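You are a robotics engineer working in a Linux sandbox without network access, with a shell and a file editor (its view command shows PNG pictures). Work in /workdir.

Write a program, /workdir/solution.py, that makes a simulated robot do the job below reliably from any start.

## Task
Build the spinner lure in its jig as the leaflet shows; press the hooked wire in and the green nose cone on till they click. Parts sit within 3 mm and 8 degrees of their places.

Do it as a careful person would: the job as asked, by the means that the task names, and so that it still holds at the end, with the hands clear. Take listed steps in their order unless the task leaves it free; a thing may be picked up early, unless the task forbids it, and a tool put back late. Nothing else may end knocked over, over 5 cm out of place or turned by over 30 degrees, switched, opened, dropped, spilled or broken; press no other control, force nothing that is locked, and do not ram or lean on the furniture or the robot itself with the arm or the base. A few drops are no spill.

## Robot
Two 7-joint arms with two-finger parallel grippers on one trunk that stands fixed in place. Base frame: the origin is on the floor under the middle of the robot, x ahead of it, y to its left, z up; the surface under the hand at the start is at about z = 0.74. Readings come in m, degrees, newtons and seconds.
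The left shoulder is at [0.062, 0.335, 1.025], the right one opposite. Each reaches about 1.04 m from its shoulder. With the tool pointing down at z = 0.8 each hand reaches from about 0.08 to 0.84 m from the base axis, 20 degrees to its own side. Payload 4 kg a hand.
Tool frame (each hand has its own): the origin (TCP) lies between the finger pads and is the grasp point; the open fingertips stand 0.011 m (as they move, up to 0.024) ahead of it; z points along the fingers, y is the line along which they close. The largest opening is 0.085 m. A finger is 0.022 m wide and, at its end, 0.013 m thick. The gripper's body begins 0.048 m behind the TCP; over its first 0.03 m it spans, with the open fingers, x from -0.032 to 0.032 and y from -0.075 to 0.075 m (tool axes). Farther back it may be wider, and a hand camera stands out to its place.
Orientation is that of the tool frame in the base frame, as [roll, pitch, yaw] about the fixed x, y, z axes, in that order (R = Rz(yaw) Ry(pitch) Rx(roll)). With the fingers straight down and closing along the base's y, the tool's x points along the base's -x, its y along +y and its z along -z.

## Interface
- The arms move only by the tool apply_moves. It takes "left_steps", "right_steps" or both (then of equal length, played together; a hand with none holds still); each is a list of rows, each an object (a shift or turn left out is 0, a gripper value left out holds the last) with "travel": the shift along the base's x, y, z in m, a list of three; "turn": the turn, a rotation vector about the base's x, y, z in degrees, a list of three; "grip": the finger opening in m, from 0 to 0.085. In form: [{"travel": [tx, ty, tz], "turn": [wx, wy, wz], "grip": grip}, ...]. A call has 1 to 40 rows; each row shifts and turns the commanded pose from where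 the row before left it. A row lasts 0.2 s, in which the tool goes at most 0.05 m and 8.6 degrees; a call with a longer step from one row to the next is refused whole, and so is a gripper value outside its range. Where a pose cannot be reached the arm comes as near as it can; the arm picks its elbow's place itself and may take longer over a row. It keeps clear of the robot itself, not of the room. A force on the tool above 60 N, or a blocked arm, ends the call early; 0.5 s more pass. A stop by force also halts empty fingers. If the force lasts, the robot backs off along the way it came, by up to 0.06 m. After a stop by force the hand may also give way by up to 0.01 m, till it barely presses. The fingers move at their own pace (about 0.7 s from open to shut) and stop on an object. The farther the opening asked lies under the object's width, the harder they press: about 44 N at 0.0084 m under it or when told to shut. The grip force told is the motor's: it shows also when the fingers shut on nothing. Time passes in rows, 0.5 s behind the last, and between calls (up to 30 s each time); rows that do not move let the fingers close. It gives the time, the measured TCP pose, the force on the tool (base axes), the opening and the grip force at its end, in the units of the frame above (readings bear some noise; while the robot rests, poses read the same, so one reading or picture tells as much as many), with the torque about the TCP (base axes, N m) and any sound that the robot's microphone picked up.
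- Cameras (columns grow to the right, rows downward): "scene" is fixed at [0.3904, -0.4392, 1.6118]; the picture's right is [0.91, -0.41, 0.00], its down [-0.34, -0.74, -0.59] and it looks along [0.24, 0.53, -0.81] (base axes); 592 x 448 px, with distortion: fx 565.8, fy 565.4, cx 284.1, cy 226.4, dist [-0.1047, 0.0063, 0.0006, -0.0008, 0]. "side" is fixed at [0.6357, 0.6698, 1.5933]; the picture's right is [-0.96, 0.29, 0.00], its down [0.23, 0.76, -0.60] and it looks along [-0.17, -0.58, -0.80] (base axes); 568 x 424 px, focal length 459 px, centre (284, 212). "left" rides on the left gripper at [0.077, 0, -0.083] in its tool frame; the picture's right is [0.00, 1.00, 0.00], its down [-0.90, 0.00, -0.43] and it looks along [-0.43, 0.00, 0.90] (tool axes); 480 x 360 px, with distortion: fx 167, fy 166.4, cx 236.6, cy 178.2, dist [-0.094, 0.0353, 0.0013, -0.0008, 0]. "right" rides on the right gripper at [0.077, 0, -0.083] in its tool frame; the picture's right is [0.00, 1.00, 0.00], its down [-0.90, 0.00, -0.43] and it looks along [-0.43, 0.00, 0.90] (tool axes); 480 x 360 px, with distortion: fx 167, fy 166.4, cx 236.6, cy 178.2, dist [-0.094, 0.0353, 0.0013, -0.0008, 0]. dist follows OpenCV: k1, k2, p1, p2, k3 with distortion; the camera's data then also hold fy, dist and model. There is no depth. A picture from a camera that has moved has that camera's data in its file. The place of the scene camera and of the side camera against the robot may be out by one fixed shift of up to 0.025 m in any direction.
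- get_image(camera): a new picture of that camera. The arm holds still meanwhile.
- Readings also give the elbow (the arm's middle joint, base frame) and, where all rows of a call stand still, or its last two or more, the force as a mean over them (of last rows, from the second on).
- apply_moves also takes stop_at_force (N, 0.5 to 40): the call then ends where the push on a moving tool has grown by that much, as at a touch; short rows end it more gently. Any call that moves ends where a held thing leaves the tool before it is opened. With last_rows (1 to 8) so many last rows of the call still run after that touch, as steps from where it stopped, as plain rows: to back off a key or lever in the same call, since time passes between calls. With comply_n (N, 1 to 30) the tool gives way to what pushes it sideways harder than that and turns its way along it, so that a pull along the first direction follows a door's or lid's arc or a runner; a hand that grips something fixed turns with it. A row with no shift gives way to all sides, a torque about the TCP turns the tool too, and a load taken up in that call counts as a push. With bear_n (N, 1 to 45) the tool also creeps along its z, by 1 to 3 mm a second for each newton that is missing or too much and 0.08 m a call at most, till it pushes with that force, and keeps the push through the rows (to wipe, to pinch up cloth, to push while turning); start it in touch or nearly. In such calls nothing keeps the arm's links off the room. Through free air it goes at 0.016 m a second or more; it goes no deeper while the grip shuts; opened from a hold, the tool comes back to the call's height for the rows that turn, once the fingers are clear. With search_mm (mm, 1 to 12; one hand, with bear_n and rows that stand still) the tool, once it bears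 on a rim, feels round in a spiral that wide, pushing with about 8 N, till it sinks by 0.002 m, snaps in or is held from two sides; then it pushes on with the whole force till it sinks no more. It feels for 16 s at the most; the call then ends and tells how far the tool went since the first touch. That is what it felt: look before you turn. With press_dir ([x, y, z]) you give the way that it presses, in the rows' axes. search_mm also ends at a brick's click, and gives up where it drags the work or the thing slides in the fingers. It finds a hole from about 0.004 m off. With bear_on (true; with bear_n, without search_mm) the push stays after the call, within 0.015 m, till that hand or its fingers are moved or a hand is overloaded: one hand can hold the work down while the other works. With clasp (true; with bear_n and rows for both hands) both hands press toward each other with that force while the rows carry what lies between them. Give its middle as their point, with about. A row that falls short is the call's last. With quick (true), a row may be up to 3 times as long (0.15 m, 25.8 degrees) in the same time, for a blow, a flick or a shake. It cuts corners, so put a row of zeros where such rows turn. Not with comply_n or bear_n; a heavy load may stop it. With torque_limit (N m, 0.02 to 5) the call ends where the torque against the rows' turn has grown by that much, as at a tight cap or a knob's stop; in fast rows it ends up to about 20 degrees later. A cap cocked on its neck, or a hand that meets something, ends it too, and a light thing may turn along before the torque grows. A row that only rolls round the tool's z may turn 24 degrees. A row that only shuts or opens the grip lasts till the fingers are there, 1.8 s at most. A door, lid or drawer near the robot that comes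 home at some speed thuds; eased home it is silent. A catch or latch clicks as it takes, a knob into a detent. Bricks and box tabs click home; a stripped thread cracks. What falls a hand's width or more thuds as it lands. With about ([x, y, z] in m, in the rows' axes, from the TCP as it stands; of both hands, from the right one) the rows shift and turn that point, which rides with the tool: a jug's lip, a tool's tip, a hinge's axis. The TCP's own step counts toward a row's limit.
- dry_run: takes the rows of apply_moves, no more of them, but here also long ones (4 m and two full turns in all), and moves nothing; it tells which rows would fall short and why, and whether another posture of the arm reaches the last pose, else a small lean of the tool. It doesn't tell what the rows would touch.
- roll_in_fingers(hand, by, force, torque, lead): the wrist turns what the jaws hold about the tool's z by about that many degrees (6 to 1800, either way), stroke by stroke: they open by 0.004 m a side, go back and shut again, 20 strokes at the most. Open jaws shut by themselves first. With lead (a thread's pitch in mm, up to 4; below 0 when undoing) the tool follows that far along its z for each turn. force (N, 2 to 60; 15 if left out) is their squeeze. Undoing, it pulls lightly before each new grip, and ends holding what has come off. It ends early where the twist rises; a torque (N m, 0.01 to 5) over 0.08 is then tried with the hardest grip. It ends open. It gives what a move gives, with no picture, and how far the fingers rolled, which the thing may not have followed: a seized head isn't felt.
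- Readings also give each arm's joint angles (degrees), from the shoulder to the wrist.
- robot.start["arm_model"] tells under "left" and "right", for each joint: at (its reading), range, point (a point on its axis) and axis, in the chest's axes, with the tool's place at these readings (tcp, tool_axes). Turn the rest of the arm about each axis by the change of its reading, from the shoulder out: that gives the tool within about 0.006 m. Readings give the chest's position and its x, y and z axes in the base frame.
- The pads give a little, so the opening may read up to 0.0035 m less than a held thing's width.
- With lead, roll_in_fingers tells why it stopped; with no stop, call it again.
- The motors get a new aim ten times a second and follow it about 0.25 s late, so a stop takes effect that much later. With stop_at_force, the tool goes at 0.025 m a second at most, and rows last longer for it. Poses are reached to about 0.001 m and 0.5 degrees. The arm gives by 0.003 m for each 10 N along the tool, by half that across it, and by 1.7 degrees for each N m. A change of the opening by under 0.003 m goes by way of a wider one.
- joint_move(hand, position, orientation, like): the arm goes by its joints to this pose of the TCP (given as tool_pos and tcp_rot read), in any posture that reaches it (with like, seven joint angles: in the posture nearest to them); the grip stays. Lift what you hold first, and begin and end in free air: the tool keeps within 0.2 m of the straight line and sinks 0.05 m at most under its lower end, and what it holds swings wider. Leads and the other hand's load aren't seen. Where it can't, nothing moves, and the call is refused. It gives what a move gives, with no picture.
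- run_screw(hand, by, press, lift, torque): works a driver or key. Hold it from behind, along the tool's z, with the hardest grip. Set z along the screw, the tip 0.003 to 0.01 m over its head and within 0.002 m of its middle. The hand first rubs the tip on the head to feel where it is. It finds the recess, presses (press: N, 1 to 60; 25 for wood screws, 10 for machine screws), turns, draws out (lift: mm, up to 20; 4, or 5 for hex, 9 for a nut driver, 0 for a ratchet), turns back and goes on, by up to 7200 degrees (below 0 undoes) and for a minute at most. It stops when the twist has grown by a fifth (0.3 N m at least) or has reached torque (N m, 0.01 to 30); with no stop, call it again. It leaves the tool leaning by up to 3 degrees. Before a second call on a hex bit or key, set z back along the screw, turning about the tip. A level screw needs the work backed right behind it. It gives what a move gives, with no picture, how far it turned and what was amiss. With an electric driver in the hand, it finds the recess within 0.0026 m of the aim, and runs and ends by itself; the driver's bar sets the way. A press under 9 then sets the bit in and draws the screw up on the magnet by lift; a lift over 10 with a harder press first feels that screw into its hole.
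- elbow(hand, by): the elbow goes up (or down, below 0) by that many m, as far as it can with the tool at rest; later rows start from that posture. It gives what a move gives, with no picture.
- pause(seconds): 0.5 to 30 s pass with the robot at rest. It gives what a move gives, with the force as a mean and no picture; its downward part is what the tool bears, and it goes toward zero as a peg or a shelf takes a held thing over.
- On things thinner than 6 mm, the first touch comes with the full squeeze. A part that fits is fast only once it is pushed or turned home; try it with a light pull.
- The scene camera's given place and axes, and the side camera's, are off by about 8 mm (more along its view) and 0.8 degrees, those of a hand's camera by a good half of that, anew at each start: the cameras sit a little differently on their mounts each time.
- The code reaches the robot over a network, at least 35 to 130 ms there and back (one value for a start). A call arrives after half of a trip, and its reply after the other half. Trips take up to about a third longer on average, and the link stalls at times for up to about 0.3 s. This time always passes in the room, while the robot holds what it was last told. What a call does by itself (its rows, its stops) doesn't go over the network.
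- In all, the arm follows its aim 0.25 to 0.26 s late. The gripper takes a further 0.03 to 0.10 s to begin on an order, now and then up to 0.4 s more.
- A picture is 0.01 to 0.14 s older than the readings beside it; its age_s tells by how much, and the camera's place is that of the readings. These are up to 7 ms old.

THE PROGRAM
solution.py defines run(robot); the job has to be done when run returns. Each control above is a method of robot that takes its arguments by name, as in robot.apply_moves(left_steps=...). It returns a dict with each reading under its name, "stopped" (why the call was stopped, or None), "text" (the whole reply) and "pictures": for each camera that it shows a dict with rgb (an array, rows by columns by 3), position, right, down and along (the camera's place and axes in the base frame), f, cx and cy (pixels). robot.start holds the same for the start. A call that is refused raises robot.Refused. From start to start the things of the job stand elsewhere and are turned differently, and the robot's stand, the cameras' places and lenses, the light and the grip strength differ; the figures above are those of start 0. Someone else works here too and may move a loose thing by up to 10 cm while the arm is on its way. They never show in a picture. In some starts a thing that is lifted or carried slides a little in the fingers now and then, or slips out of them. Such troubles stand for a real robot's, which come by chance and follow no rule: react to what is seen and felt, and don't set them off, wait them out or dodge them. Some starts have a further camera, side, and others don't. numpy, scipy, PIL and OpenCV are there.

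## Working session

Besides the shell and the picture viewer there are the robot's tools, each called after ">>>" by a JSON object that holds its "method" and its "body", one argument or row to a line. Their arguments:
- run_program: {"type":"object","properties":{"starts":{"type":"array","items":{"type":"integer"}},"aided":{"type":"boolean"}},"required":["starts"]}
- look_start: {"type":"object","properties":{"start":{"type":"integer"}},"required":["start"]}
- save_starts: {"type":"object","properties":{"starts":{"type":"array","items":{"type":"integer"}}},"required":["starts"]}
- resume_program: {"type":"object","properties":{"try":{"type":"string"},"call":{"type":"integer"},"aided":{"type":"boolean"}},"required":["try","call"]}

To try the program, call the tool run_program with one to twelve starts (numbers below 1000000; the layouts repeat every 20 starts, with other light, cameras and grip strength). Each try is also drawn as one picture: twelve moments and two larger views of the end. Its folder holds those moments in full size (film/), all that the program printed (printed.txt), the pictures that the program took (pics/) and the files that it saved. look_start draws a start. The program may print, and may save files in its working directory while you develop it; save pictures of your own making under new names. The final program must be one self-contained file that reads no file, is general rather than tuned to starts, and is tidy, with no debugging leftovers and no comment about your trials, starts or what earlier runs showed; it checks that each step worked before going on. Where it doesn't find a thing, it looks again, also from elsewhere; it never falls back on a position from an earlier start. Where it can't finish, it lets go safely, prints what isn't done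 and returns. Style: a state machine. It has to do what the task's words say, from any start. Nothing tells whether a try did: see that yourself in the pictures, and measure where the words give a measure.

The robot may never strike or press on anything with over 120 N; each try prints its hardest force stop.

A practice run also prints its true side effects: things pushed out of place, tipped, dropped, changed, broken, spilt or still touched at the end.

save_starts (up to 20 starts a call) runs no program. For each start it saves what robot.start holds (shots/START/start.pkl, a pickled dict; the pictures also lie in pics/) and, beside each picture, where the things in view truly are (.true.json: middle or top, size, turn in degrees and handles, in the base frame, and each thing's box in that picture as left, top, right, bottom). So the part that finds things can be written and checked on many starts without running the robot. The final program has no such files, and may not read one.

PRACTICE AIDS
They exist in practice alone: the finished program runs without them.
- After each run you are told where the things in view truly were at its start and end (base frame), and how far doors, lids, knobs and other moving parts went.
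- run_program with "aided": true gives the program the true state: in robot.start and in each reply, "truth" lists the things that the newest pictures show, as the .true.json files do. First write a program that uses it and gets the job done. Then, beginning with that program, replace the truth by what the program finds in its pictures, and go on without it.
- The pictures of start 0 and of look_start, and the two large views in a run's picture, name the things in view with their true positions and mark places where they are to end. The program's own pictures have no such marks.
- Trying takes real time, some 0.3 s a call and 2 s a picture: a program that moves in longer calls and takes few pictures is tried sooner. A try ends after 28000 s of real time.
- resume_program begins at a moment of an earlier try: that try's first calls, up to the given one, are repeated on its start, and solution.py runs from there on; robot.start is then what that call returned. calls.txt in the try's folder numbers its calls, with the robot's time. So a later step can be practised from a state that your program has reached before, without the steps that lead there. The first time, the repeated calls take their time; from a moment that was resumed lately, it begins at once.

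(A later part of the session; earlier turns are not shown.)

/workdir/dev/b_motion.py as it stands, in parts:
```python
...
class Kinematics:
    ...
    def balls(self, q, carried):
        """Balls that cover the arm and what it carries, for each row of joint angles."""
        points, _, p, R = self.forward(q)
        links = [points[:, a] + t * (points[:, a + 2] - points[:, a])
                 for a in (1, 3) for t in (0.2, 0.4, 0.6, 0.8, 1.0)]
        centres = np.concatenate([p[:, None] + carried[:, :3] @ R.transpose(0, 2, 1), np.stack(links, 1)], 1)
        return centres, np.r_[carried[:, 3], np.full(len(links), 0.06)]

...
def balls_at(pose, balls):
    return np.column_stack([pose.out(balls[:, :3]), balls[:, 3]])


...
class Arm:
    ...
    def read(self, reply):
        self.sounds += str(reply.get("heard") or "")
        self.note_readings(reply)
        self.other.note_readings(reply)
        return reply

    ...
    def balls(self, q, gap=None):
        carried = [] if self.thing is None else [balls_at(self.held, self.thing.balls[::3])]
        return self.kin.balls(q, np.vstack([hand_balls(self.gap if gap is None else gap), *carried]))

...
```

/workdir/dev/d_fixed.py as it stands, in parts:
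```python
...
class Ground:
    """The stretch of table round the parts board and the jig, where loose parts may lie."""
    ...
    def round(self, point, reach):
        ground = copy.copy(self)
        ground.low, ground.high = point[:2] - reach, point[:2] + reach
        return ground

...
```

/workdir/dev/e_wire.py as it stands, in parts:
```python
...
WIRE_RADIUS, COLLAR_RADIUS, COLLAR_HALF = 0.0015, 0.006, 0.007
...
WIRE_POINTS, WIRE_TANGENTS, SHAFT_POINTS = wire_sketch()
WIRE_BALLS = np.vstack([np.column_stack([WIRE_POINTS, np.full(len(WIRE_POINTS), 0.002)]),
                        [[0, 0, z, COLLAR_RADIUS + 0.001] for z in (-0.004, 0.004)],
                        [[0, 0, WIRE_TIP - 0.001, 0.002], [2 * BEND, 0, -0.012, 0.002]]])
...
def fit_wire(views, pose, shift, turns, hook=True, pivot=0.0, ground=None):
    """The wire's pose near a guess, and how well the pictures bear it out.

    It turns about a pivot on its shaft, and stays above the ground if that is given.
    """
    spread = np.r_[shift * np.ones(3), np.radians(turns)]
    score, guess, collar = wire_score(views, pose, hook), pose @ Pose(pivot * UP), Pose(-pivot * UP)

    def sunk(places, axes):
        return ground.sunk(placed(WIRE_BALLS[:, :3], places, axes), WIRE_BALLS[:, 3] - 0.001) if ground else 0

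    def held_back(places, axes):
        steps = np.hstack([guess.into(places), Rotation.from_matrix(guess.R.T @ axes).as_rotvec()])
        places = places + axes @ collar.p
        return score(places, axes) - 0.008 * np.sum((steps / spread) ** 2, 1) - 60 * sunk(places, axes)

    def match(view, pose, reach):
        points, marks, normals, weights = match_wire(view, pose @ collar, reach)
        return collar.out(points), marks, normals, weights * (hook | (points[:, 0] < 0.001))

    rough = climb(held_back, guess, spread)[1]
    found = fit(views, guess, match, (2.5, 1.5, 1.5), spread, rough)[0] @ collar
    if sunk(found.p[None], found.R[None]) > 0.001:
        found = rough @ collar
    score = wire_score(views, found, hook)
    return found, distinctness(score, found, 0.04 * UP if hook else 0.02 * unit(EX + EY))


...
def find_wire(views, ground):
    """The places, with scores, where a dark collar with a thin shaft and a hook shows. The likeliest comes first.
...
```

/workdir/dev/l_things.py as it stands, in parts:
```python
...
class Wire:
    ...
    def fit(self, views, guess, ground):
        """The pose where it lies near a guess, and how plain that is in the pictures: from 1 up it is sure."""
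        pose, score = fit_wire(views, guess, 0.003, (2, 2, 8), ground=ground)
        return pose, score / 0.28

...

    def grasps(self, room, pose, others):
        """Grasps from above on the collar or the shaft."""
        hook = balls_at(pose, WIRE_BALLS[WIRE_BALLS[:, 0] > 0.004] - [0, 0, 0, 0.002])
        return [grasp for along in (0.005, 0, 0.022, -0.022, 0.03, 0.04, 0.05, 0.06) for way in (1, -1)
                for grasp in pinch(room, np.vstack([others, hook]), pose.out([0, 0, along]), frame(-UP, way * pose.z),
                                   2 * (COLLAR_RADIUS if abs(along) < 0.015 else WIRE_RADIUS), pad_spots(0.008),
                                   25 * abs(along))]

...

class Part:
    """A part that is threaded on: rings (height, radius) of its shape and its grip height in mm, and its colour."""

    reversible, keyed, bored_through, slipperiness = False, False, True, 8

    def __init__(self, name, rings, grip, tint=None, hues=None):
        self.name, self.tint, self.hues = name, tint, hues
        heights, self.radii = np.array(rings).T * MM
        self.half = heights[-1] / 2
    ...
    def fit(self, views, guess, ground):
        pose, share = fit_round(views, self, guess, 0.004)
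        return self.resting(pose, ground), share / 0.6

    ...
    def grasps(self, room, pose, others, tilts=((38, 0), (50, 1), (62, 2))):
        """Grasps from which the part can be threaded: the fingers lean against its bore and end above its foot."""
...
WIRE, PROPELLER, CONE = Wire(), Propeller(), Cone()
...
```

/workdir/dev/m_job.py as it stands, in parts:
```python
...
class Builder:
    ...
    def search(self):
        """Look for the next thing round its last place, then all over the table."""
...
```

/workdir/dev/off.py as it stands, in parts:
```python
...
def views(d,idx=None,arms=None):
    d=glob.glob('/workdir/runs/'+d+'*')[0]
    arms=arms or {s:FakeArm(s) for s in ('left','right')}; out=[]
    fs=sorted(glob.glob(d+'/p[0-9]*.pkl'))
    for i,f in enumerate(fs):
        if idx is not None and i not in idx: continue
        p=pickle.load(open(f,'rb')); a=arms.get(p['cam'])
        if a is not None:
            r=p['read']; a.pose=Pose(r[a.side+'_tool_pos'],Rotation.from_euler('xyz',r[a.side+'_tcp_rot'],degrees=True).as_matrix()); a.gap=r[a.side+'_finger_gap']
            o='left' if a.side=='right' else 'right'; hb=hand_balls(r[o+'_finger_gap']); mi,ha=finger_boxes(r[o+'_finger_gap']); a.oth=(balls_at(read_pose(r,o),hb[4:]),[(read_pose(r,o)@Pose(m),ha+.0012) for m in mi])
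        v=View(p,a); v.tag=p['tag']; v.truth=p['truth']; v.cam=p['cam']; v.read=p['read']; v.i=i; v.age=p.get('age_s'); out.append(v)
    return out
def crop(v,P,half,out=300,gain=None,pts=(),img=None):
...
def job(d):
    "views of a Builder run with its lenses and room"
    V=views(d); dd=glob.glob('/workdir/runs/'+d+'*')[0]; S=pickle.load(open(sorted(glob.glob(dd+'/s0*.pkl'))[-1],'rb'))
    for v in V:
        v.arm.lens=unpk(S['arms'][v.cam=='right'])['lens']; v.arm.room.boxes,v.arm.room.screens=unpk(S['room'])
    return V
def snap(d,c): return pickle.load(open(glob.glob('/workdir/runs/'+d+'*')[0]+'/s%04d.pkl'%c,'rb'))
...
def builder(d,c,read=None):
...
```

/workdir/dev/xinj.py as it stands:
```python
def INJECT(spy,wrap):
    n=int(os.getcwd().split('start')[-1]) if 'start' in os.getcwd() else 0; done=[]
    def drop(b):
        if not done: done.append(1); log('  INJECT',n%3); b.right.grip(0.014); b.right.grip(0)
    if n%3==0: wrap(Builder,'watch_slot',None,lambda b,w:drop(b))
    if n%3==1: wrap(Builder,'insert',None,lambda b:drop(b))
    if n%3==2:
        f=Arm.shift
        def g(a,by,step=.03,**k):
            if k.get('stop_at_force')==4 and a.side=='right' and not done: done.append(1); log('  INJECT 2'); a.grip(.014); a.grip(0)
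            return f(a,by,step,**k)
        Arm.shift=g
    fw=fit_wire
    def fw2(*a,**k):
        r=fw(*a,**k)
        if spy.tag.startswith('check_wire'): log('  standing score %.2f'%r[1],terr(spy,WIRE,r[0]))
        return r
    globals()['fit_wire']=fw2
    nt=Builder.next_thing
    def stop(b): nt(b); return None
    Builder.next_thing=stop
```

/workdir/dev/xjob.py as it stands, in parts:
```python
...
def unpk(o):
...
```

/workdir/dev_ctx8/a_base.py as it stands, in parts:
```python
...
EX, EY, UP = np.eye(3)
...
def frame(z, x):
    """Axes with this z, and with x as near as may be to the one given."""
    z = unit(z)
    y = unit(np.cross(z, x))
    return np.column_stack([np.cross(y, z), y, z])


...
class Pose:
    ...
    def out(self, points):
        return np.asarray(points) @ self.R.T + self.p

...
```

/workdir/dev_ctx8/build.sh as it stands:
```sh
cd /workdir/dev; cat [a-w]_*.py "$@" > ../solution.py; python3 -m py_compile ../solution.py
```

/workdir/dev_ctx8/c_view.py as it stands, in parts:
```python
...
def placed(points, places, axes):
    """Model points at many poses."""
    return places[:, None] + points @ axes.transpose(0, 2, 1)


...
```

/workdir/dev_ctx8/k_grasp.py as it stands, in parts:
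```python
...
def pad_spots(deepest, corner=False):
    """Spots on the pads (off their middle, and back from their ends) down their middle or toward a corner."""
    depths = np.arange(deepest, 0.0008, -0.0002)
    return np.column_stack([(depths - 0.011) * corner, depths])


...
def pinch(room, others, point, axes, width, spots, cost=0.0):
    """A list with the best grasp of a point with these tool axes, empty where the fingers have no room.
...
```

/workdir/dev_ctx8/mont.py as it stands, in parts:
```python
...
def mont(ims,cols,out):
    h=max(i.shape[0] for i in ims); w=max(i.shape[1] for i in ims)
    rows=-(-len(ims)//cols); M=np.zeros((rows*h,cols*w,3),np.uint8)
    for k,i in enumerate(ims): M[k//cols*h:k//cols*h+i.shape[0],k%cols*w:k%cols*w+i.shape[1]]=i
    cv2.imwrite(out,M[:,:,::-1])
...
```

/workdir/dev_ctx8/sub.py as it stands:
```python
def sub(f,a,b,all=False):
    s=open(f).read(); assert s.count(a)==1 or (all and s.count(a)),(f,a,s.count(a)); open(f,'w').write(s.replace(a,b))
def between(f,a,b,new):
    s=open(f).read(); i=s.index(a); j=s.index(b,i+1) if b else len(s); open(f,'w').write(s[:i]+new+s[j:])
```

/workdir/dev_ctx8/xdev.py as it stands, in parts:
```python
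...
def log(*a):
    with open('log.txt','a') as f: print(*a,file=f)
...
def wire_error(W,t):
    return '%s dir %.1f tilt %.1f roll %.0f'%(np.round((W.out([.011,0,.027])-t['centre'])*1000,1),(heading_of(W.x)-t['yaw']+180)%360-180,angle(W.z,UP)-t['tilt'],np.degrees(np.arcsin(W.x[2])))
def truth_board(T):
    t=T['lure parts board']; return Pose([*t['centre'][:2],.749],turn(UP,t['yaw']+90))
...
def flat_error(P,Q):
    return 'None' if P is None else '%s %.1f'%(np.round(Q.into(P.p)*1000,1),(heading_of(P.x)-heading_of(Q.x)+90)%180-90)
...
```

```bash
cd /workdir/dev; sed -i "s#glob.glob('/workdir/runs/'+d+'\*')\[0\]#sorted(glob.glob('/workdir/runs/'+d+'*'))[0]#g" off.py; sed -i "s#n+'/'#n#g" /tmp/w.py; python3 /tmp/w.py 0 > /tmp/e0 2>&1 & python3 /tmp/w.py 1 > /tmp/e1 2>&1; wait; cat /tmp/e0 /tmp/e1
```

```text
027 51 [ 0.   0.5 -2. ] dir 0.3 tilt 2.2 roll -2 0.52 | [-0.   0.6  0.6] dir 0.2 tilt 0.5 roll -3 0.56
027 90 [-0.2  0.5  2.1] dir -0.0 tilt 0.0 roll -4 0.49 | [-0.2  0.5  2.2] dir -0.0 tilt 0.0 roll -4 0.49
028 94 [-0.1  0.8 -3.8] dir 1.1 tilt 1.9 roll -5 0.46 | [0.6 0.5 0.3] dir 1.3 tilt 0.5 roll -6 0.48
028 98 [-1.5 -0.3  2.8] dir -0.1 tilt -4.5 roll -0 0.60 | [-1.6 -0.5  2.2] dir -0.2 tilt -2.2 roll -6 0.62
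029 96 [-0.7  0.4 -2.9] dir 0.4 tilt 1.6 roll -4 0.53 | [-0.6  0.3  0. ] dir 0.2 tilt 0.0 roll -4 0.54
rms [0.4553 0.4177 1.5424] [0.6513 0.3883 0.9594] min score 0.4579701554883933 0.4594854878363263 22
027 89 [-1.3  0.1 -1.6] dir -4.8 tilt -3.4 roll 8 0.41 | [-1.5 -0.5  6. ] dir -3.5 tilt -5.7 roll -5 0.45
027 91 [-0.1  0.4 -4.4] dir 0.2 tilt 1.0 roll -3 0.42 | [ 0.9  2.1 -0.4] dir -1.5 tilt 0.8 roll -2 0.47
029 101 [ 1.5  0.  -2.9] dir 0.1 tilt 0.4 roll -9 0.55 | [ 0.   0.5 -0.3] dir 0.6 tilt 0.8 roll -13 0.60
029 92 [-0.2  0.4 -2.9] dir -0.1 tilt 1.6 roll -12 0.44 | [-1.8 -0.5  0.5] dir -1.9 tilt 1.5 roll -10 0.44
030 109 [-0.5  0.5  0.2] dir -0.1 tilt 1.1 roll -14 0.57 | [-0.8  0.4  6.1] dir -2.8 tilt -5.1 roll -10 0.50
030 111 [ 1.  -0.6 -5.2] dir -2.5 tilt 2.0 roll -4 0.38 | [-0.7  1.7 -0.8] dir -1.9 tilt 0.6 roll -3 0.41
rms [0.6817 0.4055 1.7965] [0.7628 0.754  1.8788] min score 0.37888232467488725 0.4093606011583737 23
```

```bash
cd /workdir/dev; cat > /tmp/a.py <<'E'
exec(open('/workdir/dev/off.py').read())
import re
ims=[]
for n in ('027_start89','030_start109'):
    d='/workdir/runs/'+n
    L=open(d+'/log.txt').read(); m=re.search(r'locate:hooked wire c(\d+) p(\d+).*\n  at (.*) (\w+)\n\w+:hooked wire c\d+ p(\d+)',L)
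    S=snap(n,int(m[1])); B=unpk(S['b']); W=views(n,range(int(m[2]),int(m[5])))
    for v in W: v.arm.lens=unpk(S['arms'][v.cam=='right'])['lens']; v.arm.room.boxes,v.arm.room.screens=unpk(S['room'])
    T=W[-1].truth['hooked wire']; g=Ground(B['board'],B['jig'],.74,[]); guess=B['places'][WIRE]; print(T,flat_error(B['board'],truth_board(W[-1].truth)))
    a,sa=fit_wire(W,guess,.003,(2,2,8)); b,sb=fit_wire(W,guess,.003,(2,2,8),ground=g)
    print(np.round(1000*(a.out(WIRE_BALLS[::4,:3])[:,2]-.74),1))
    ims+=[crop(v,np.array(T['centre']),.1,400,pts=[a.out(WIRE_POINTS),b.out(WIRE_POINTS)]) for v in W[:2]]
mont(ims,4,'/tmp/a.png')
E
python3 /tmp/a.py
```

```text
{'name': 'hooked wire', 'centre': [0.334, 0.235, 0.745], 'size': [0.034, 0.012, 0.175], 'yaw': 171.0, 'tilt': 103, 'foot_top_z': [0.715, 0.776]} [0.1 0.1 0. ] 0.0
[ 13.4  10.7   4.4   1.7  -1.   -3.6  -6.3  -9.  -11.6  15.8  13.1  15.4  18.1  18.6   5.7]
{'name': 'hooked wire', 'centre': [0.334, 0.235, 0.745], 'size': [0.034, 0.012, 0.175], 'yaw': 171.0, 'tilt': 103, 'foot_top_z': [0.715, 0.776]} [-0.1  0.2  0. ] 0.0
[ 24.6  20.7  11.4   7.6   3.7  -0.2  -4.1  -8.  -11.9  16.4  12.5  26.7  25.6  21.3  13.4]
```

View /tmp/a.png

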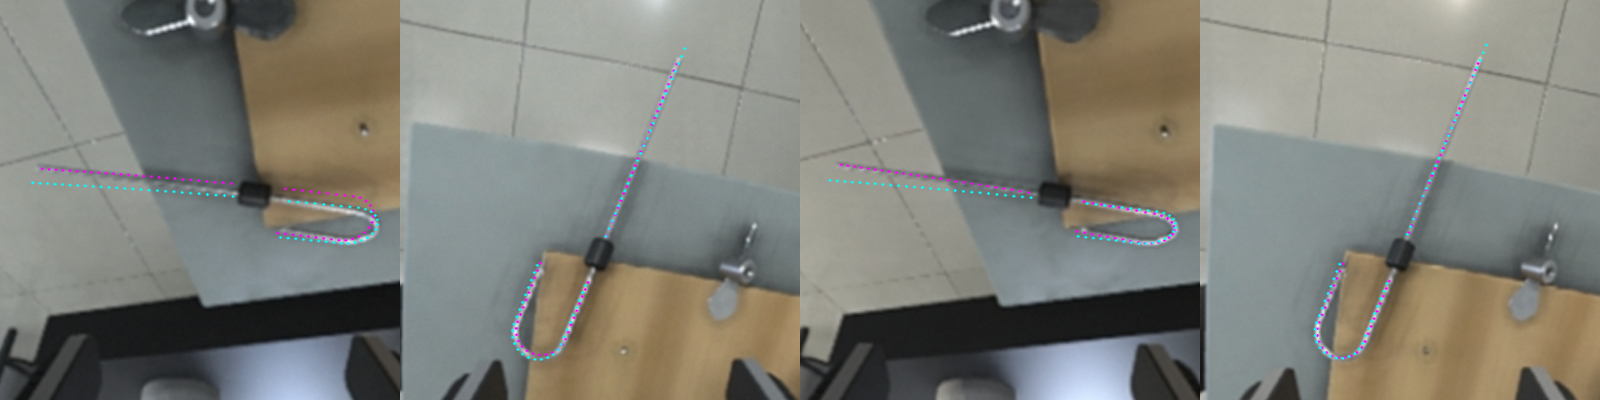

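```bash
cd /workdir/dev; cat > /tmp/ed.py <<'E'
exec(open('/workdir/dev/sub.py').read())
f='e_wire.py'
sub(f,'''    It turns about a pivot on its shaft, and stays above the ground if that is given.
''','''    It turns about a pivot on its shaft. Where it lies on the ground, its middle stays above that.
''')
sub(f,'''        return ground.sunk(placed(WIRE_BALLS[:, :3], places, axes), WIRE_BALLS[:, 3] - 0.001) if ground else 0
''','''        balls = WIRE_BALLS[np.abs(WIRE_BALLS[:, 2]) < 0.04]
        return ground.sunk(placed(balls[:, :3], places, axes), balls[:, 3] - 0.001) if ground else 0
''')
sub(f,'''        found = rough @ collar
''','''        found = fit(views, rough, match, (1.5, 1.5), spread * [1, 0.03, 1, 0.05, 1, 0.05])[0] @ collar
''')
E
python3 /tmp/ed.py;  python3 /tmp/w.py 0 > /tmp/e0 2>&1 & python3 /tmp/w.py 1 > /tmp/e1 2>&1; wait; cat /tmp/e0 /tmp/e1
cat > /tmp/a.py <<'E'
exec(open('/workdir/dev/off.py').read())
for n,sets in (('030_start109',[(23,25),(25,30),(25,39),(44,46)]),('030_start112',[(23,26),(26,31),(26,40)]),('030_start111',[(7,12)]),('030_start110',[(7,12)])):
    V=job(n); b,_=builder(n,int(sorted(glob.glob('/workdir/runs/'+n+'/s0*.pkl'))[-1][-8:-4])); b.doubts.clear()
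    for i,j in sets:
        t=time.time(); T=V[j-1].truth['hooked wire']; F=find_wire(V[i:j],b.ground); print(n,i,j,'%.1fs'%(time.time()-t),wire_error(F[0][0],T),['%.2f'%s for _,s in F])
E
python3 /tmp/a.py
```

```text
027 51 [ 0.   0.5 -2. ] dir 0.3 tilt 2.2 roll -2 0.52 | [-0.   0.6  0.5] dir 0.2 tilt 0.6 roll -4 0.55
027 90 [-0.2  0.5  2.1] dir -0.0 tilt 0.0 roll -4 0.49 | [-0.2  0.5  2.1] dir -0.0 tilt 0.0 roll -4 0.49
028 94 [-0.1  0.8 -3.8] dir 1.1 tilt 1.9 roll -5 0.46 | [0.1 0.6 0.5] dir 0.8 tilt -0.2 roll -7 0.50
028 98 [-1.5 -0.3  2.8] dir -0.1 tilt -4.5 roll -0 0.60 | [-2.1 -0.6  4.7] dir 0.8 tilt -6.7 roll -5 0.60
029 104 [-0.   0.5 -1.8] dir -1.0 tilt -0.5 roll -10 0.48 | [-2.6  0.7 -1. ] dir -0.7 tilt -1.3 roll -2 0.48
029 96 [-0.7  0.4 -2.9] dir 0.4 tilt 1.6 roll -4 0.53 | [-0.6  0.3  0. ] dir 0.2 tilt 0.0 roll -4 0.54
rms [0.4553 0.4177 1.5424] [0.7833 0.4246 1.2989] min score 0.4579701554883933 0.4775613714147947 22
027 91 [-0.1  0.4 -4.4] dir 0.2 tilt 1.0 roll -3 0.42 | [ 0.4  0.9 -1.2] dir -2.1 tilt 1.6 roll -3 0.46
029 101 [ 1.5  0.  -2.9] dir 0.1 tilt 0.4 roll -9 0.55 | [ 1.   0.4 -1.2] dir 0.7 tilt 1.9 roll -13 0.59
029 92 [-0.2  0.4 -2.9] dir -0.1 tilt 1.6 roll -12 0.44 | [-0.9 -0.5  0.3] dir -1.9 tilt 2.0 roll -11 0.43
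030 111 [ 1.  -0.6 -5.2] dir -2.5 tilt 2.0 roll -4 0.38 | [ 0.3  2.2 -1.4] dir -1.8 tilt 1.5 roll -4 0.40
rms [0.6817 0.4055 1.7965] [0.6037 0.6307 0.7334] min score 0.37888232467488725 0.40148425720454445 23
030_start109 23 25 3.9s [-1.  -0.8  2.2] dir -0.6 tilt -2.8 roll -12 ['0.59', '0.59', '0.16', '0.11', '0.11']
030_start109 25 30 3.9s [-28.8  28.7  -1. ] dir -39.5 tilt -5.9 roll -3 ['0.16', '0.16', '0.13']
030_start109 25 39 10.2s [-1.2 -0.7  0.7] dir 0.3 tilt -0.2 roll -15 ['0.62', '0.62', '0.14', '0.08', '0.05']
030_start109 44 46 4.1s [-0.4 -0.4 -0.4] dir -0.0 tilt -0.5 roll -14 ['0.52', '0.52', '0.52', '0.17', '0.12']
030_start112 23 26 4.8s [-0.  -0.4  1.1] dir -0.1 tilt -0.4 roll -14 ['0.52', '0.51', '0.14', '0.14', '0.13']
030_start112 26 31 5.2s [ 1.8 -9.7 -0.3] dir 3.2 tilt 1.1 roll -4 ['0.34', '0.09', '0.08', '0.04']
030_start112 26 40 10.3s [ 0.2 -0.4  1.8] dir -0.1 tilt -0.8 roll -15 ['0.52', '0.52', '0.13', '0.11', '0.01']
030_start111 7 12 4.2s [3.  2.1 0.6] dir -2.4 tilt 2.8 roll 8 ['0.38', '0.15', '0.09']
030_start110 7 12 4.4s [0.5 0.6 0.7] dir 0.0 tilt 0.4 roll -6 ['0.33', '0.13', '0.09']
```

```bash
cd /workdir/dev; sed -i 's/b,sb=fit_wire(W,guess,.003,(2,2,8),ground=g)/b,sb=fit_wire(W,guess,.003,(4,2,8),ground=g); b,sb=max((b,sb),fit_wire(W,b,.003,(2,2,8),ground=g),key=lambda r:r[1])/' /tmp/w.py;  python3 /tmp/w.py 0 > /tmp/e0 2>&1 & python3 /tmp/w.py 1 > /tmp/e1 2>&1; wait; cat /tmp/e0 /tmp/e1; sed -i "s/('027_start89','030_start109')/('028_start98','030_start111')/" /dev/null; cat > /tmp/a.py <<'E'
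exec(open('/workdir/dev/off.py').read())
import re
ims=[]
for n in ('028_start98',):
    d='/workdir/runs/'+n
    L=open(d+'/log.txt').read(); m=re.search(r'locate:hooked wire c(\d+) p(\d+).*\n  at (.*) (\w+)\n\w+:hooked wire c\d+ p(\d+)',L)
    S=snap(n,int(m[1])); B=unpk(S['b']); W=views(n,range(int(m[2]),int(m[5])))
    for v in W: v.arm.lens=unpk(S['arms'][v.cam=='right'])['lens']; v.arm.room.boxes,v.arm.room.screens=unpk(S['room'])
    T=W[-1].truth['hooked wire']; g=Ground(B['board'],B['jig'],.74,[]); guess=B['places'][WIRE]; print(T,wire_error(guess,T))
    a,sa=fit_wire(W,guess,.003,(2,2,8)); b,sb=fit_wire(W,guess,.003,(2,2,8),ground=g)
    ims+=[crop(v,np.array(T['centre']),.1,500,pts=[a.out(WIRE_POINTS),b.out(WIRE_POINTS)]) for v in W[:2]]
mont(ims,2,'/tmp/a.png')
E
python3 /tmp/a.py
```

```text
027 51 [ 0.   0.5 -2. ] dir 0.3 tilt 2.2 roll -2 0.52 | [-0.1  0.5  0.6] dir 0.2 tilt 0.3 roll -2 0.56
027 90 [-0.2  0.5  2.1] dir -0.0 tilt 0.0 roll -4 0.49 | [-0.2  0.5  2.1] dir -0.0 tilt 0.1 roll -4 0.49
028 94 [-0.1  0.8 -3.8] dir 1.1 tilt 1.9 roll -5 0.46 | [0.2 0.4 1.4] dir 0.5 tilt -1.0 roll -7 0.50
028 98 [-1.5 -0.3  2.8] dir -0.1 tilt -4.5 roll -0 0.60 | [-1.2 -0.4  1.2] dir -0.3 tilt -0.6 roll -11 0.66
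029 96 [-0.7  0.4 -2.9] dir 0.4 tilt 1.6 roll -4 0.53 | [-0.7  0.3  0.1] dir 0.4 tilt -0.3 roll -3 0.54
rms [0.4553 0.4177 1.5424] [0.5974 0.3907 0.9088] min score 0.4579701554883933 0.4815396530381838 22
027 91 [-0.1  0.4 -4.4] dir 0.2 tilt 1.0 roll -3 0.42 | [ 0.4  1.  -1. ] dir -2.2 tilt 1.6 roll -2 0.46
029 101 [ 1.5  0.  -2.9] dir 0.1 tilt 0.4 roll -9 0.55 | [ 1.1  0.5 -1.4] dir 0.8 tilt 2.1 roll -14 0.59
029 92 [-0.2  0.4 -2.9] dir -0.1 tilt 1.6 roll -12 0.44 | [-0.9 -0.4  0.1] dir -2.0 tilt 2.2 roll -11 0.43
030 111 [ 1.  -0.6 -5.2] dir -2.5 tilt 2.0 roll -4 0.38 | [0.3 1.7 1.8] dir -1.5 tilt -2.6 roll -4 0.42
rms [0.6817 0.4055 1.7965] [0.6361 0.6097 0.7916] min score 0.37888232467488725 0.421753227424221 23
{'name': 'hooked wire', 'centre': [0.647, 0.158, 0.743], 'size': [0.034, 0.012, 0.175], 'yaw': 164.0, 'tilt': 92, 'foot_top_z': [0.73, 0.756]} [-4.8  0.4  5.2] dir 4.1 tilt -7.6 roll -1sed: couldn't edit /dev/null: not a regular file
```

View /tmp/a.png

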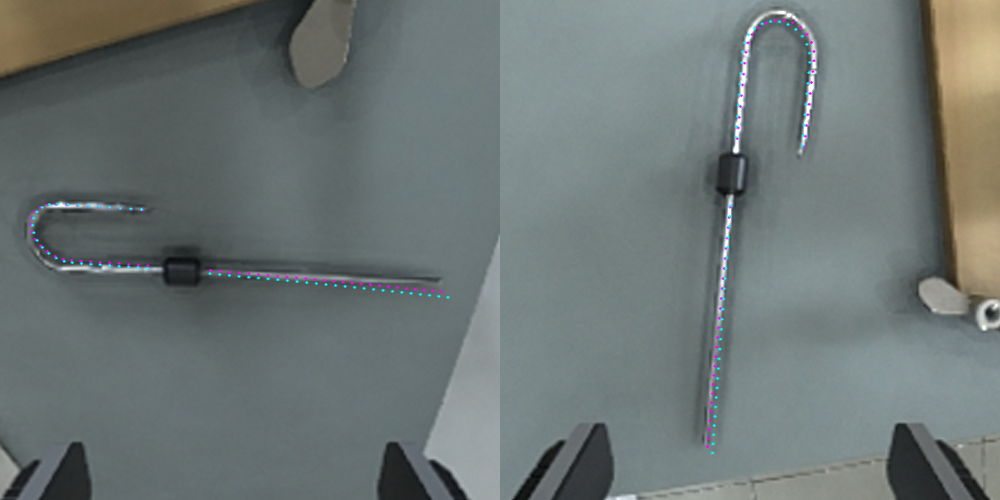

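```bash
cd /workdir/dev; cat > /tmp/ed.py <<'E'
exec(open('/workdir/dev/sub.py').read())
f='l_things.py'
sub(f,'''        pose, score = fit_wire(views, guess, 0.003, (2, 2, 8), ground=ground)
''','''        first = fit_wire(views, guess, 0.003, (4, 2, 8), ground=ground)
        pose, score = max(first, fit_wire(views, first[0], 0.003, (2, 2, 8), ground=ground), key=lambda result: result[1])
''')
between(f,'''    def grasps(self, room, pose, others):
        """Grasps from above on''','class Part:','''    def grasps(self, room, pose, others, heights=(0.005, 0, 0.022, -0.022, 0.03, 0.04, 0.05, 0.06)):
        """Grasps from above on the collar or the shaft, which leave its tip free."""
        hook = balls_at(pose, WIRE_BALLS[WIRE_BALLS[:, 0] > 0.004] - [0, 0, 0, 0.002])
        return [grasp for along in heights for way in (1, -1)
                for grasp in pinch(room, np.vstack([others, hook]), pose.out([0, 0, along]), frame(-UP, way * pose.z),
                                   2 * (COLLAR_RADIUS if abs(along) < 0.015 else WIRE_RADIUS), pad_spots(0.008),
                                   25 * abs(along))]

    def carrying_grasps(self, room, pose, others):
        return self.grasps(room, pose, others) + self.grasps(room, pose, others, (0.07, 0.08, 0.09, 0.1))


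''')
E
python3 /tmp/ed.py; sh build.sh xdev.py xjob.py xinj.py
```

```text
(no output)
```

>>> {"method": "run_program", "body": {
  "starts": [109,112,111,115,118,121],
  "aided": true
}}

```text
start 109: the program ran to its end; ended at 389 s after 183 calls; force stops 0; side effects: none; picture: runs/031_start109/film.png
truly, at the start (base frame, m): lure skirt middle [0.299, -0.059, 0.758], turned -157.0 degrees; brass lure body middle [0.294, 0.087, 0.754], turned -107.0 degrees; red bead middle [0.391, 0.061, 0.756], turned -82.0 degrees; lure propeller middle [0.41, 0.213, 0.749], turned -102.0 degrees; yellow bead middle [0.552, 0.088, 0.746], turned -175.0 degrees; hooked wire middle [0.334, 0.235, 0.745], turned 171.0 degrees; nose cone middle [0.469, 0.241, 0.754], turned 158.0 degrees; lure jig middle [0.41, -0.315, 0.766], turned -90.0 degrees; lure leaflet middle [0.77, -0.14, 0.873], turned -90.0 degrees; lure parts board middle [0.42, 0.045, 0.761], turned -90.0 degrees
truly, at the end (base frame, m): lure skirt middle [0.299, -0.059, 0.758], turned -157.0 degrees; brass lure body middle [0.294, 0.087, 0.754], turned -107.0 degrees; red bead middle [0.391, 0.061, 0.756], turned -81.0 degrees; lure propeller middle [0.41, 0.213, 0.749], turned -102.0 degrees; yellow bead middle [0.552, 0.088, 0.746], turned -175.0 degrees; hooked wire middle [0.41, -0.313, 0.843], turned -90.0 degrees; nose cone middle [0.469, 0.241, 0.754], turned 158.0 degrees; lure jig middle [0.41, -0.315, 0.766], turned -90.0 degrees; blue beaded hook middle [0.412, -0.626, 0.756], turned -96.0 degrees; yellow beaded hook middle [0.327, -0.608, 0.756], turned -82.0 degrees; red beaded hook middle [0.509, -0.612, 0.756], turned -76.0 degrees; yellow rig braid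 middle [0.34, -0.713, 0.75]; rig parts board middle [0.42, -0.725, 0.747], turned -90.0 degrees; red rig braid middle [0.508, -0.719, 0.75]; lure leaflet middle [0.77, -0.14, 0.873], turned -90.0 degrees; lure parts board middle [0.42, 0.045, 0.761], turned -90.0 degrees
Setback: the hooked wire has left the right hand.
The hooked wire is in place.

start 112: the program ran to its end; ended at 446 s after 199 calls; force stops 0; side effects: none; picture: runs/031_start112/film.png
truly, at the start (base frame, m): lure skirt middle [0.392, 0.151, 0.762], turned 139.0 degrees; brass lure body middle [0.502, -0.063, 0.754], turned -162.0 degrees; red bead middle [0.424, -0.058, 0.756], turned 144.0 degrees; lure propeller middle [0.435, 0.273, 0.747], turned 164.0 degrees; yellow bead middle [0.506, 0.235, 0.746], turned 113.0 degrees; hooked wire middle [0.277, 0.207, 0.75], turned -100.0 degrees; nose cone middle [0.5, 0.028, 0.754], turned -94.0 degrees; lure parts board middle [0.356, 0.07, 0.761], turned -92.0 degrees; lure jig middle [0.36, -0.265, 0.766], turned -90.0 degrees; lure leaflet middle [0.705, -0.032, 0.873], turned -76.0 degrees
truly, at the end (base frame, m): lure skirt middle [0.392, 0.151, 0.762], turned 139.0 degrees; brass lure body middle [0.502, -0.063, 0.754], turned -162.0 degrees; red bead middle [0.424, -0.058, 0.756], turned 144.0 degrees; lure propeller middle [0.435, 0.273, 0.747], turned 164.0 degrees; yellow bead middle [0.506, 0.235, 0.746], turned 113.0 degrees; hooked wire middle [0.36, -0.263, 0.843], turned -90.0 degrees; nose cone middle [0.5, 0.028, 0.754], turned -94.0 degrees; lure jig middle [0.36, -0.265, 0.766], turned -90.0 degrees; blue beaded hook middle [0.362, -0.576, 0.756], turned -96.0 degrees; red beaded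 hook middle [0.459, -0.562, 0.756], turned -76.0 degrees; yellow beaded hook middle [0.277, -0.558, 0.756], turned -82.0 degrees; blue rig braid middle [0.37, -0.678, 0.75]; rig parts board middle [0.37, -0.675, 0.747], turned -90.0 degrees; red rig braid middle [0.458, -0.669, 0.75]; yellow rig braid middle [0.29, -0.663, 0.75]; lure parts board middle [0.356, 0.07, 0.761], turned -92.0 degrees
Setback: the hooked wire has left the right hand.
The hooked wire is in place.

start 111: the program ran to its end; ended at 441 s after 206 calls; force stops 0; side effects: none; picture: runs/031_start111/film.png
truly, at the start (base frame, m): lure skirt middle [0.593, 0.202, 0.753], turned -178.0 degrees; brass lure body middle [0.28, 0.266, 0.754], turned 154.0 degrees; red bead middle [0.351, 0.178, 0.757], turned 11.0 degrees; lure propeller middle [0.52, 0.124, 0.756], turned 168.0 degrees; yellow bead middle [0.522, -0.028, 0.748], turned 69.0 degrees; hooked wire middle [0.408, -0.016, 0.748], turned 111.0 degrees; nose cone middle [0.391, 0.055, 0.763], turned 36.0 degrees; lure jig middle [0.41, -0.215, 0.766], turned -90.0 degrees; lure leaflet middle [0.758, 0.029, 0.873], turned -79.0 degrees; lure parts board middle [0.42, 0.145, 0.761], turned -90.0 degrees
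truly, at the end (base frame, m): lure skirt middle [0.593, 0.202, 0.753], turned -178.0 degrees; brass lure body middle [0.28, 0.266, 0.754], turned 154.0 degrees; red bead middle [0.351, 0.18, 0.757], turned 10.0 degrees; lure propeller middle [0.52, 0.125, 0.756], turned 167.0 degrees; yellow bead middle [0.522, -0.028, 0.748], turned 69.0 degrees; hooked wire middle [0.41, -0.213, 0.843], turned -90.0 degrees; nose cone middle [0.391, 0.056, 0.763], turned 36.0 degrees; lure jig middle [0.41, -0.215, 0.766], turned -90.0 degrees; blue beaded hook middle [0.412, -0.526, 0.756], turned -96.0 degrees; yellow beaded hook middle [0.327, -0.508, 0.756], turned -82.0 degrees; red beaded hook middle [0.509, -0.512, 0.756], turned -76.0 degrees; yellow rig braid middle [0.341, -0.613, 0.75]; blue rig braid middle [0.421, -0.628, 0.75]; rig parts board middle [0.42, -0.625, 0.747], turned -90.0 degrees; red rig braid middle [0.508, -0.619, 0.75]; lure parts board middle [0.42, 0.146, 0.761], turned -90.0 degrees
Setback: the hooked wire has left the left hand.
Setback: the hooked wire has left the right hand.
The hooked wire is in place.

start 115: the program ran to its end; ended at 402 s after 183 calls; force stops 0; side effects: none; picture: runs/031_start115/film.png
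truly, at the start (base frame, m): lure skirt middle [0.504, -0.063, 0.753], turned 113.0 degrees; brass lure body middle [0.415, 0.037, 0.763], turned -32.0 degrees; red bead middle [0.276, 0.08, 0.756], turned -148.0 degrees; lure propeller middle [0.477, 0.123, 0.747], turned 55.0 degrees; yellow bead middle [0.23, 0.24, 0.755], turned -81.0 degrees; hooked wire middle [0.432, 0.279, 0.747], turned -38.0 degrees; nose cone middle [0.487, 0.045, 0.754], turned 42.0 degrees; lure leaflet middle [0.648, -0.096, 0.873], turned -88.0 degrees; lure jig middle [0.36, -0.265, 0.766], turned -90.0 degrees; lure parts board middle [0.33, 0.105, 0.761], turned -90.0 degrees
truly, at the end (base frame, m): lure skirt middle [0.504, -0.063, 0.753], turned 113.0 degrees; brass lure body middle [0.415, 0.037, 0.763], turned -32.0 degrees; red bead middle [0.276, 0.08, 0.756], turned -148.0 degrees; lure propeller middle [0.477, 0.123, 0.747], turned 55.0 degrees; yellow bead middle [0.23, 0.24, 0.755], turned -81.0 degrees; hooked wire middle [0.36, -0.263, 0.843], turned -90.0 degrees; nose cone middle [0.487, 0.045, 0.754], turned 42.0 degrees; lure jig middle [0.36, -0.265, 0.766], turned -90.0 degrees; blue beaded hook middle [0.363, -0.576, 0.756], turned -96.0 degrees; red beaded hook middle [0.459, -0.562, 0.756], turned -76.0 degrees; lure leaflet middle [0.648, -0.096, 0.873], turned -88.0 degrees; yellow beaded hook middle [0.277, -0.558, 0.756], turned -82.0 degrees; blue rig braid middle [0.371, -0.678, 0.75]; rig parts board middle [0.37, -0.675, 0.747], turned -90.0 degrees; red rig braid middle [0.458, -0.669, 0.75]; yellow rig braid middle [0.291, -0.663, 0.75]
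Setback: the hooked wire has left the right hand.
The hooked wire is in place.

start 118: the program ran to its end; ended at 481 s after 232 calls; force stops 0; side effects: none; picture: runs/031_start118/film.png
truly, at the start (base frame, m): lure skirt middle [0.449, -0.081, 0.762], turned 48.0 degrees; brass lure body middle [0.553, -0.156, 0.754], turned 135.0 degrees; red bead middle [0.588, -0.104, 0.749], turned 80.0 degrees; lure propeller middle [0.562, 0.196, 0.756], turned 152.0 degrees; yellow bead middle [0.498, 0.006, 0.755], turned -82.0 degrees; hooked wire middle [0.647, 0.158, 0.743], turned 164.0 degrees; nose cone middle [0.499, 0.09, 0.763], turned 146.0 degrees; lure jig middle [0.51, -0.315, 0.766], turned -90.0 degrees; lure parts board middle [0.459, 0.038, 0.761], turned -90.0 degrees; lure leaflet middle [0.782, -0.276, 0.873], turned -107.0 degrees; yellow beaded hook middle [0.427, -0.608, 0.756], turned -82.0 degrees
truly, at the end (base frame, m): lure skirt middle [0.454, -0.084, 0.762], turned 49.0 degrees; brass lure body middle [0.553, -0.156, 0.754], turned 135.0 degrees; red bead middle [0.588, -0.104, 0.749], turned 80.0 degrees; lure propeller middle [0.562, 0.195, 0.756], turned 152.0 degrees; yellow bead middle [0.501, 0.004, 0.755], turned -82.0 degrees; hooked wire middle [0.51, -0.313, 0.843], turned -90.0 degrees; nose cone middle [0.501, 0.088, 0.763], turned 147.0 degrees; lure jig middle [0.51, -0.315, 0.766], turned -90.0 degrees; lure leaflet middle [0.782, -0.276, 0.873], turned -107.0 degrees; yellow beaded hook middle [0.427, -0.608, 0.756], turned -82.0 degrees; blue beaded hook middle [0.513, -0.625, 0.756], turned -96.0 degrees; yellow rig braid middle [0.441, -0.713, 0.75]; lure parts board middle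 [0.46, 0.035, 0.761], turned -89.0 degrees; blue rig braid middle [0.521, -0.728, 0.75]; rig parts board middle [0.52, -0.725, 0.747], turned -90.0 degrees; red beaded hook middle [0.609, -0.612, 0.756], turned -76.0 degrees
Setback: the hooked wire has left the right hand.
Setback: the left hand has no proper hold of the hooked wire.
The hooked wire is in place.

start 121: the program ran to its end; ended at 386 s after 176 calls; force stops 0; side effects: none; picture: runs/031_start121/film.png
truly, at the start (base frame, m): lure skirt middle [0.314, 0.326, 0.762], turned -31.0 degrees; brass lure body middle [0.373, 0.26, 0.763], turned 177.0 degrees; red bead middle [0.5, 0.006, 0.747], turned 163.0 degrees; lure propeller middle [0.362, 0.011, 0.747], turned -167.0 degrees; yellow bead middle [0.49, 0.275, 0.746], turned 77.0 degrees; hooked wire middle [0.592, 0.219, 0.743], turned -100.0 degrees; nose cone middle [0.3, 0.251, 0.763], turned 173.0 degrees; lure jig middle [0.36, -0.165, 0.766], turned -90.0 degrees; lure parts board middle [0.332, 0.212, 0.761], turned -83.0 degrees; lure leaflet middle [0.709, -0.085, 0.873], turned -93.0 degrees
truly, at the end (base frame, m): lure skirt middle [0.314, 0.326, 0.762], turned -31.0 degrees; brass lure body middle [0.373, 0.26, 0.763], turned 177.0 degrees; red bead middle [0.5, 0.006, 0.747], turned 163.0 degrees; lure propeller middle [0.362, 0.011, 0.747], turned -167.0 degrees; yellow bead middle [0.49, 0.275, 0.746], turned 77.0 degrees; hooked wire middle [0.36, -0.163, 0.843], turned -90.0 degrees; nose cone middle [0.3, 0.251, 0.763], turned 173.0 degrees; lure jig middle [0.36, -0.165, 0.766], turned -90.0 degrees; blue beaded hook middle [0.362, -0.476, 0.756], turned -96.0 degrees; red beaded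 hook middle [0.459, -0.462, 0.756], turned -76.0 degrees; yellow beaded hook middle [0.277, -0.458, 0.756], turned -82.0 degrees; lure leaflet middle [0.709, -0.085, 0.873], turned -93.0 degrees; blue rig braid middle [0.371, -0.578, 0.75]; rig parts board middle [0.37, -0.575, 0.747], turned -90.0 degrees; yellow rig braid middle [0.291, -0.563, 0.75]; red rig braid middle [0.458, -0.569, 0.75]
Setback: the hooked wire has left the right hand.
The hooked wire is in place.
```

```bash
cd /workdir/dev; sh build.sh xdev.py xjob.py; cp *.py ../dev_ctx8/; cat > /workdir/dev/judge.py <<'E'
import sys,glob,pickle,os,numpy as np
for d in sorted(glob.glob('/workdir/runs/%s_start*'%sys.argv[1]),key=lambda d:int(d.split('start')[-1])):
    L=open(d+'/log.txt').read().split('\n'); T=[l for l in L if l.startswith('  TRUE')]
    print(os.path.basename(d),len(T),[l for l in L if l.startswith('END')][-1:][0][:24] if any(l.startswith('END') for l in L) else 'no END',sum('!!' in l for l in L))
E
```

```text
(no output)
```

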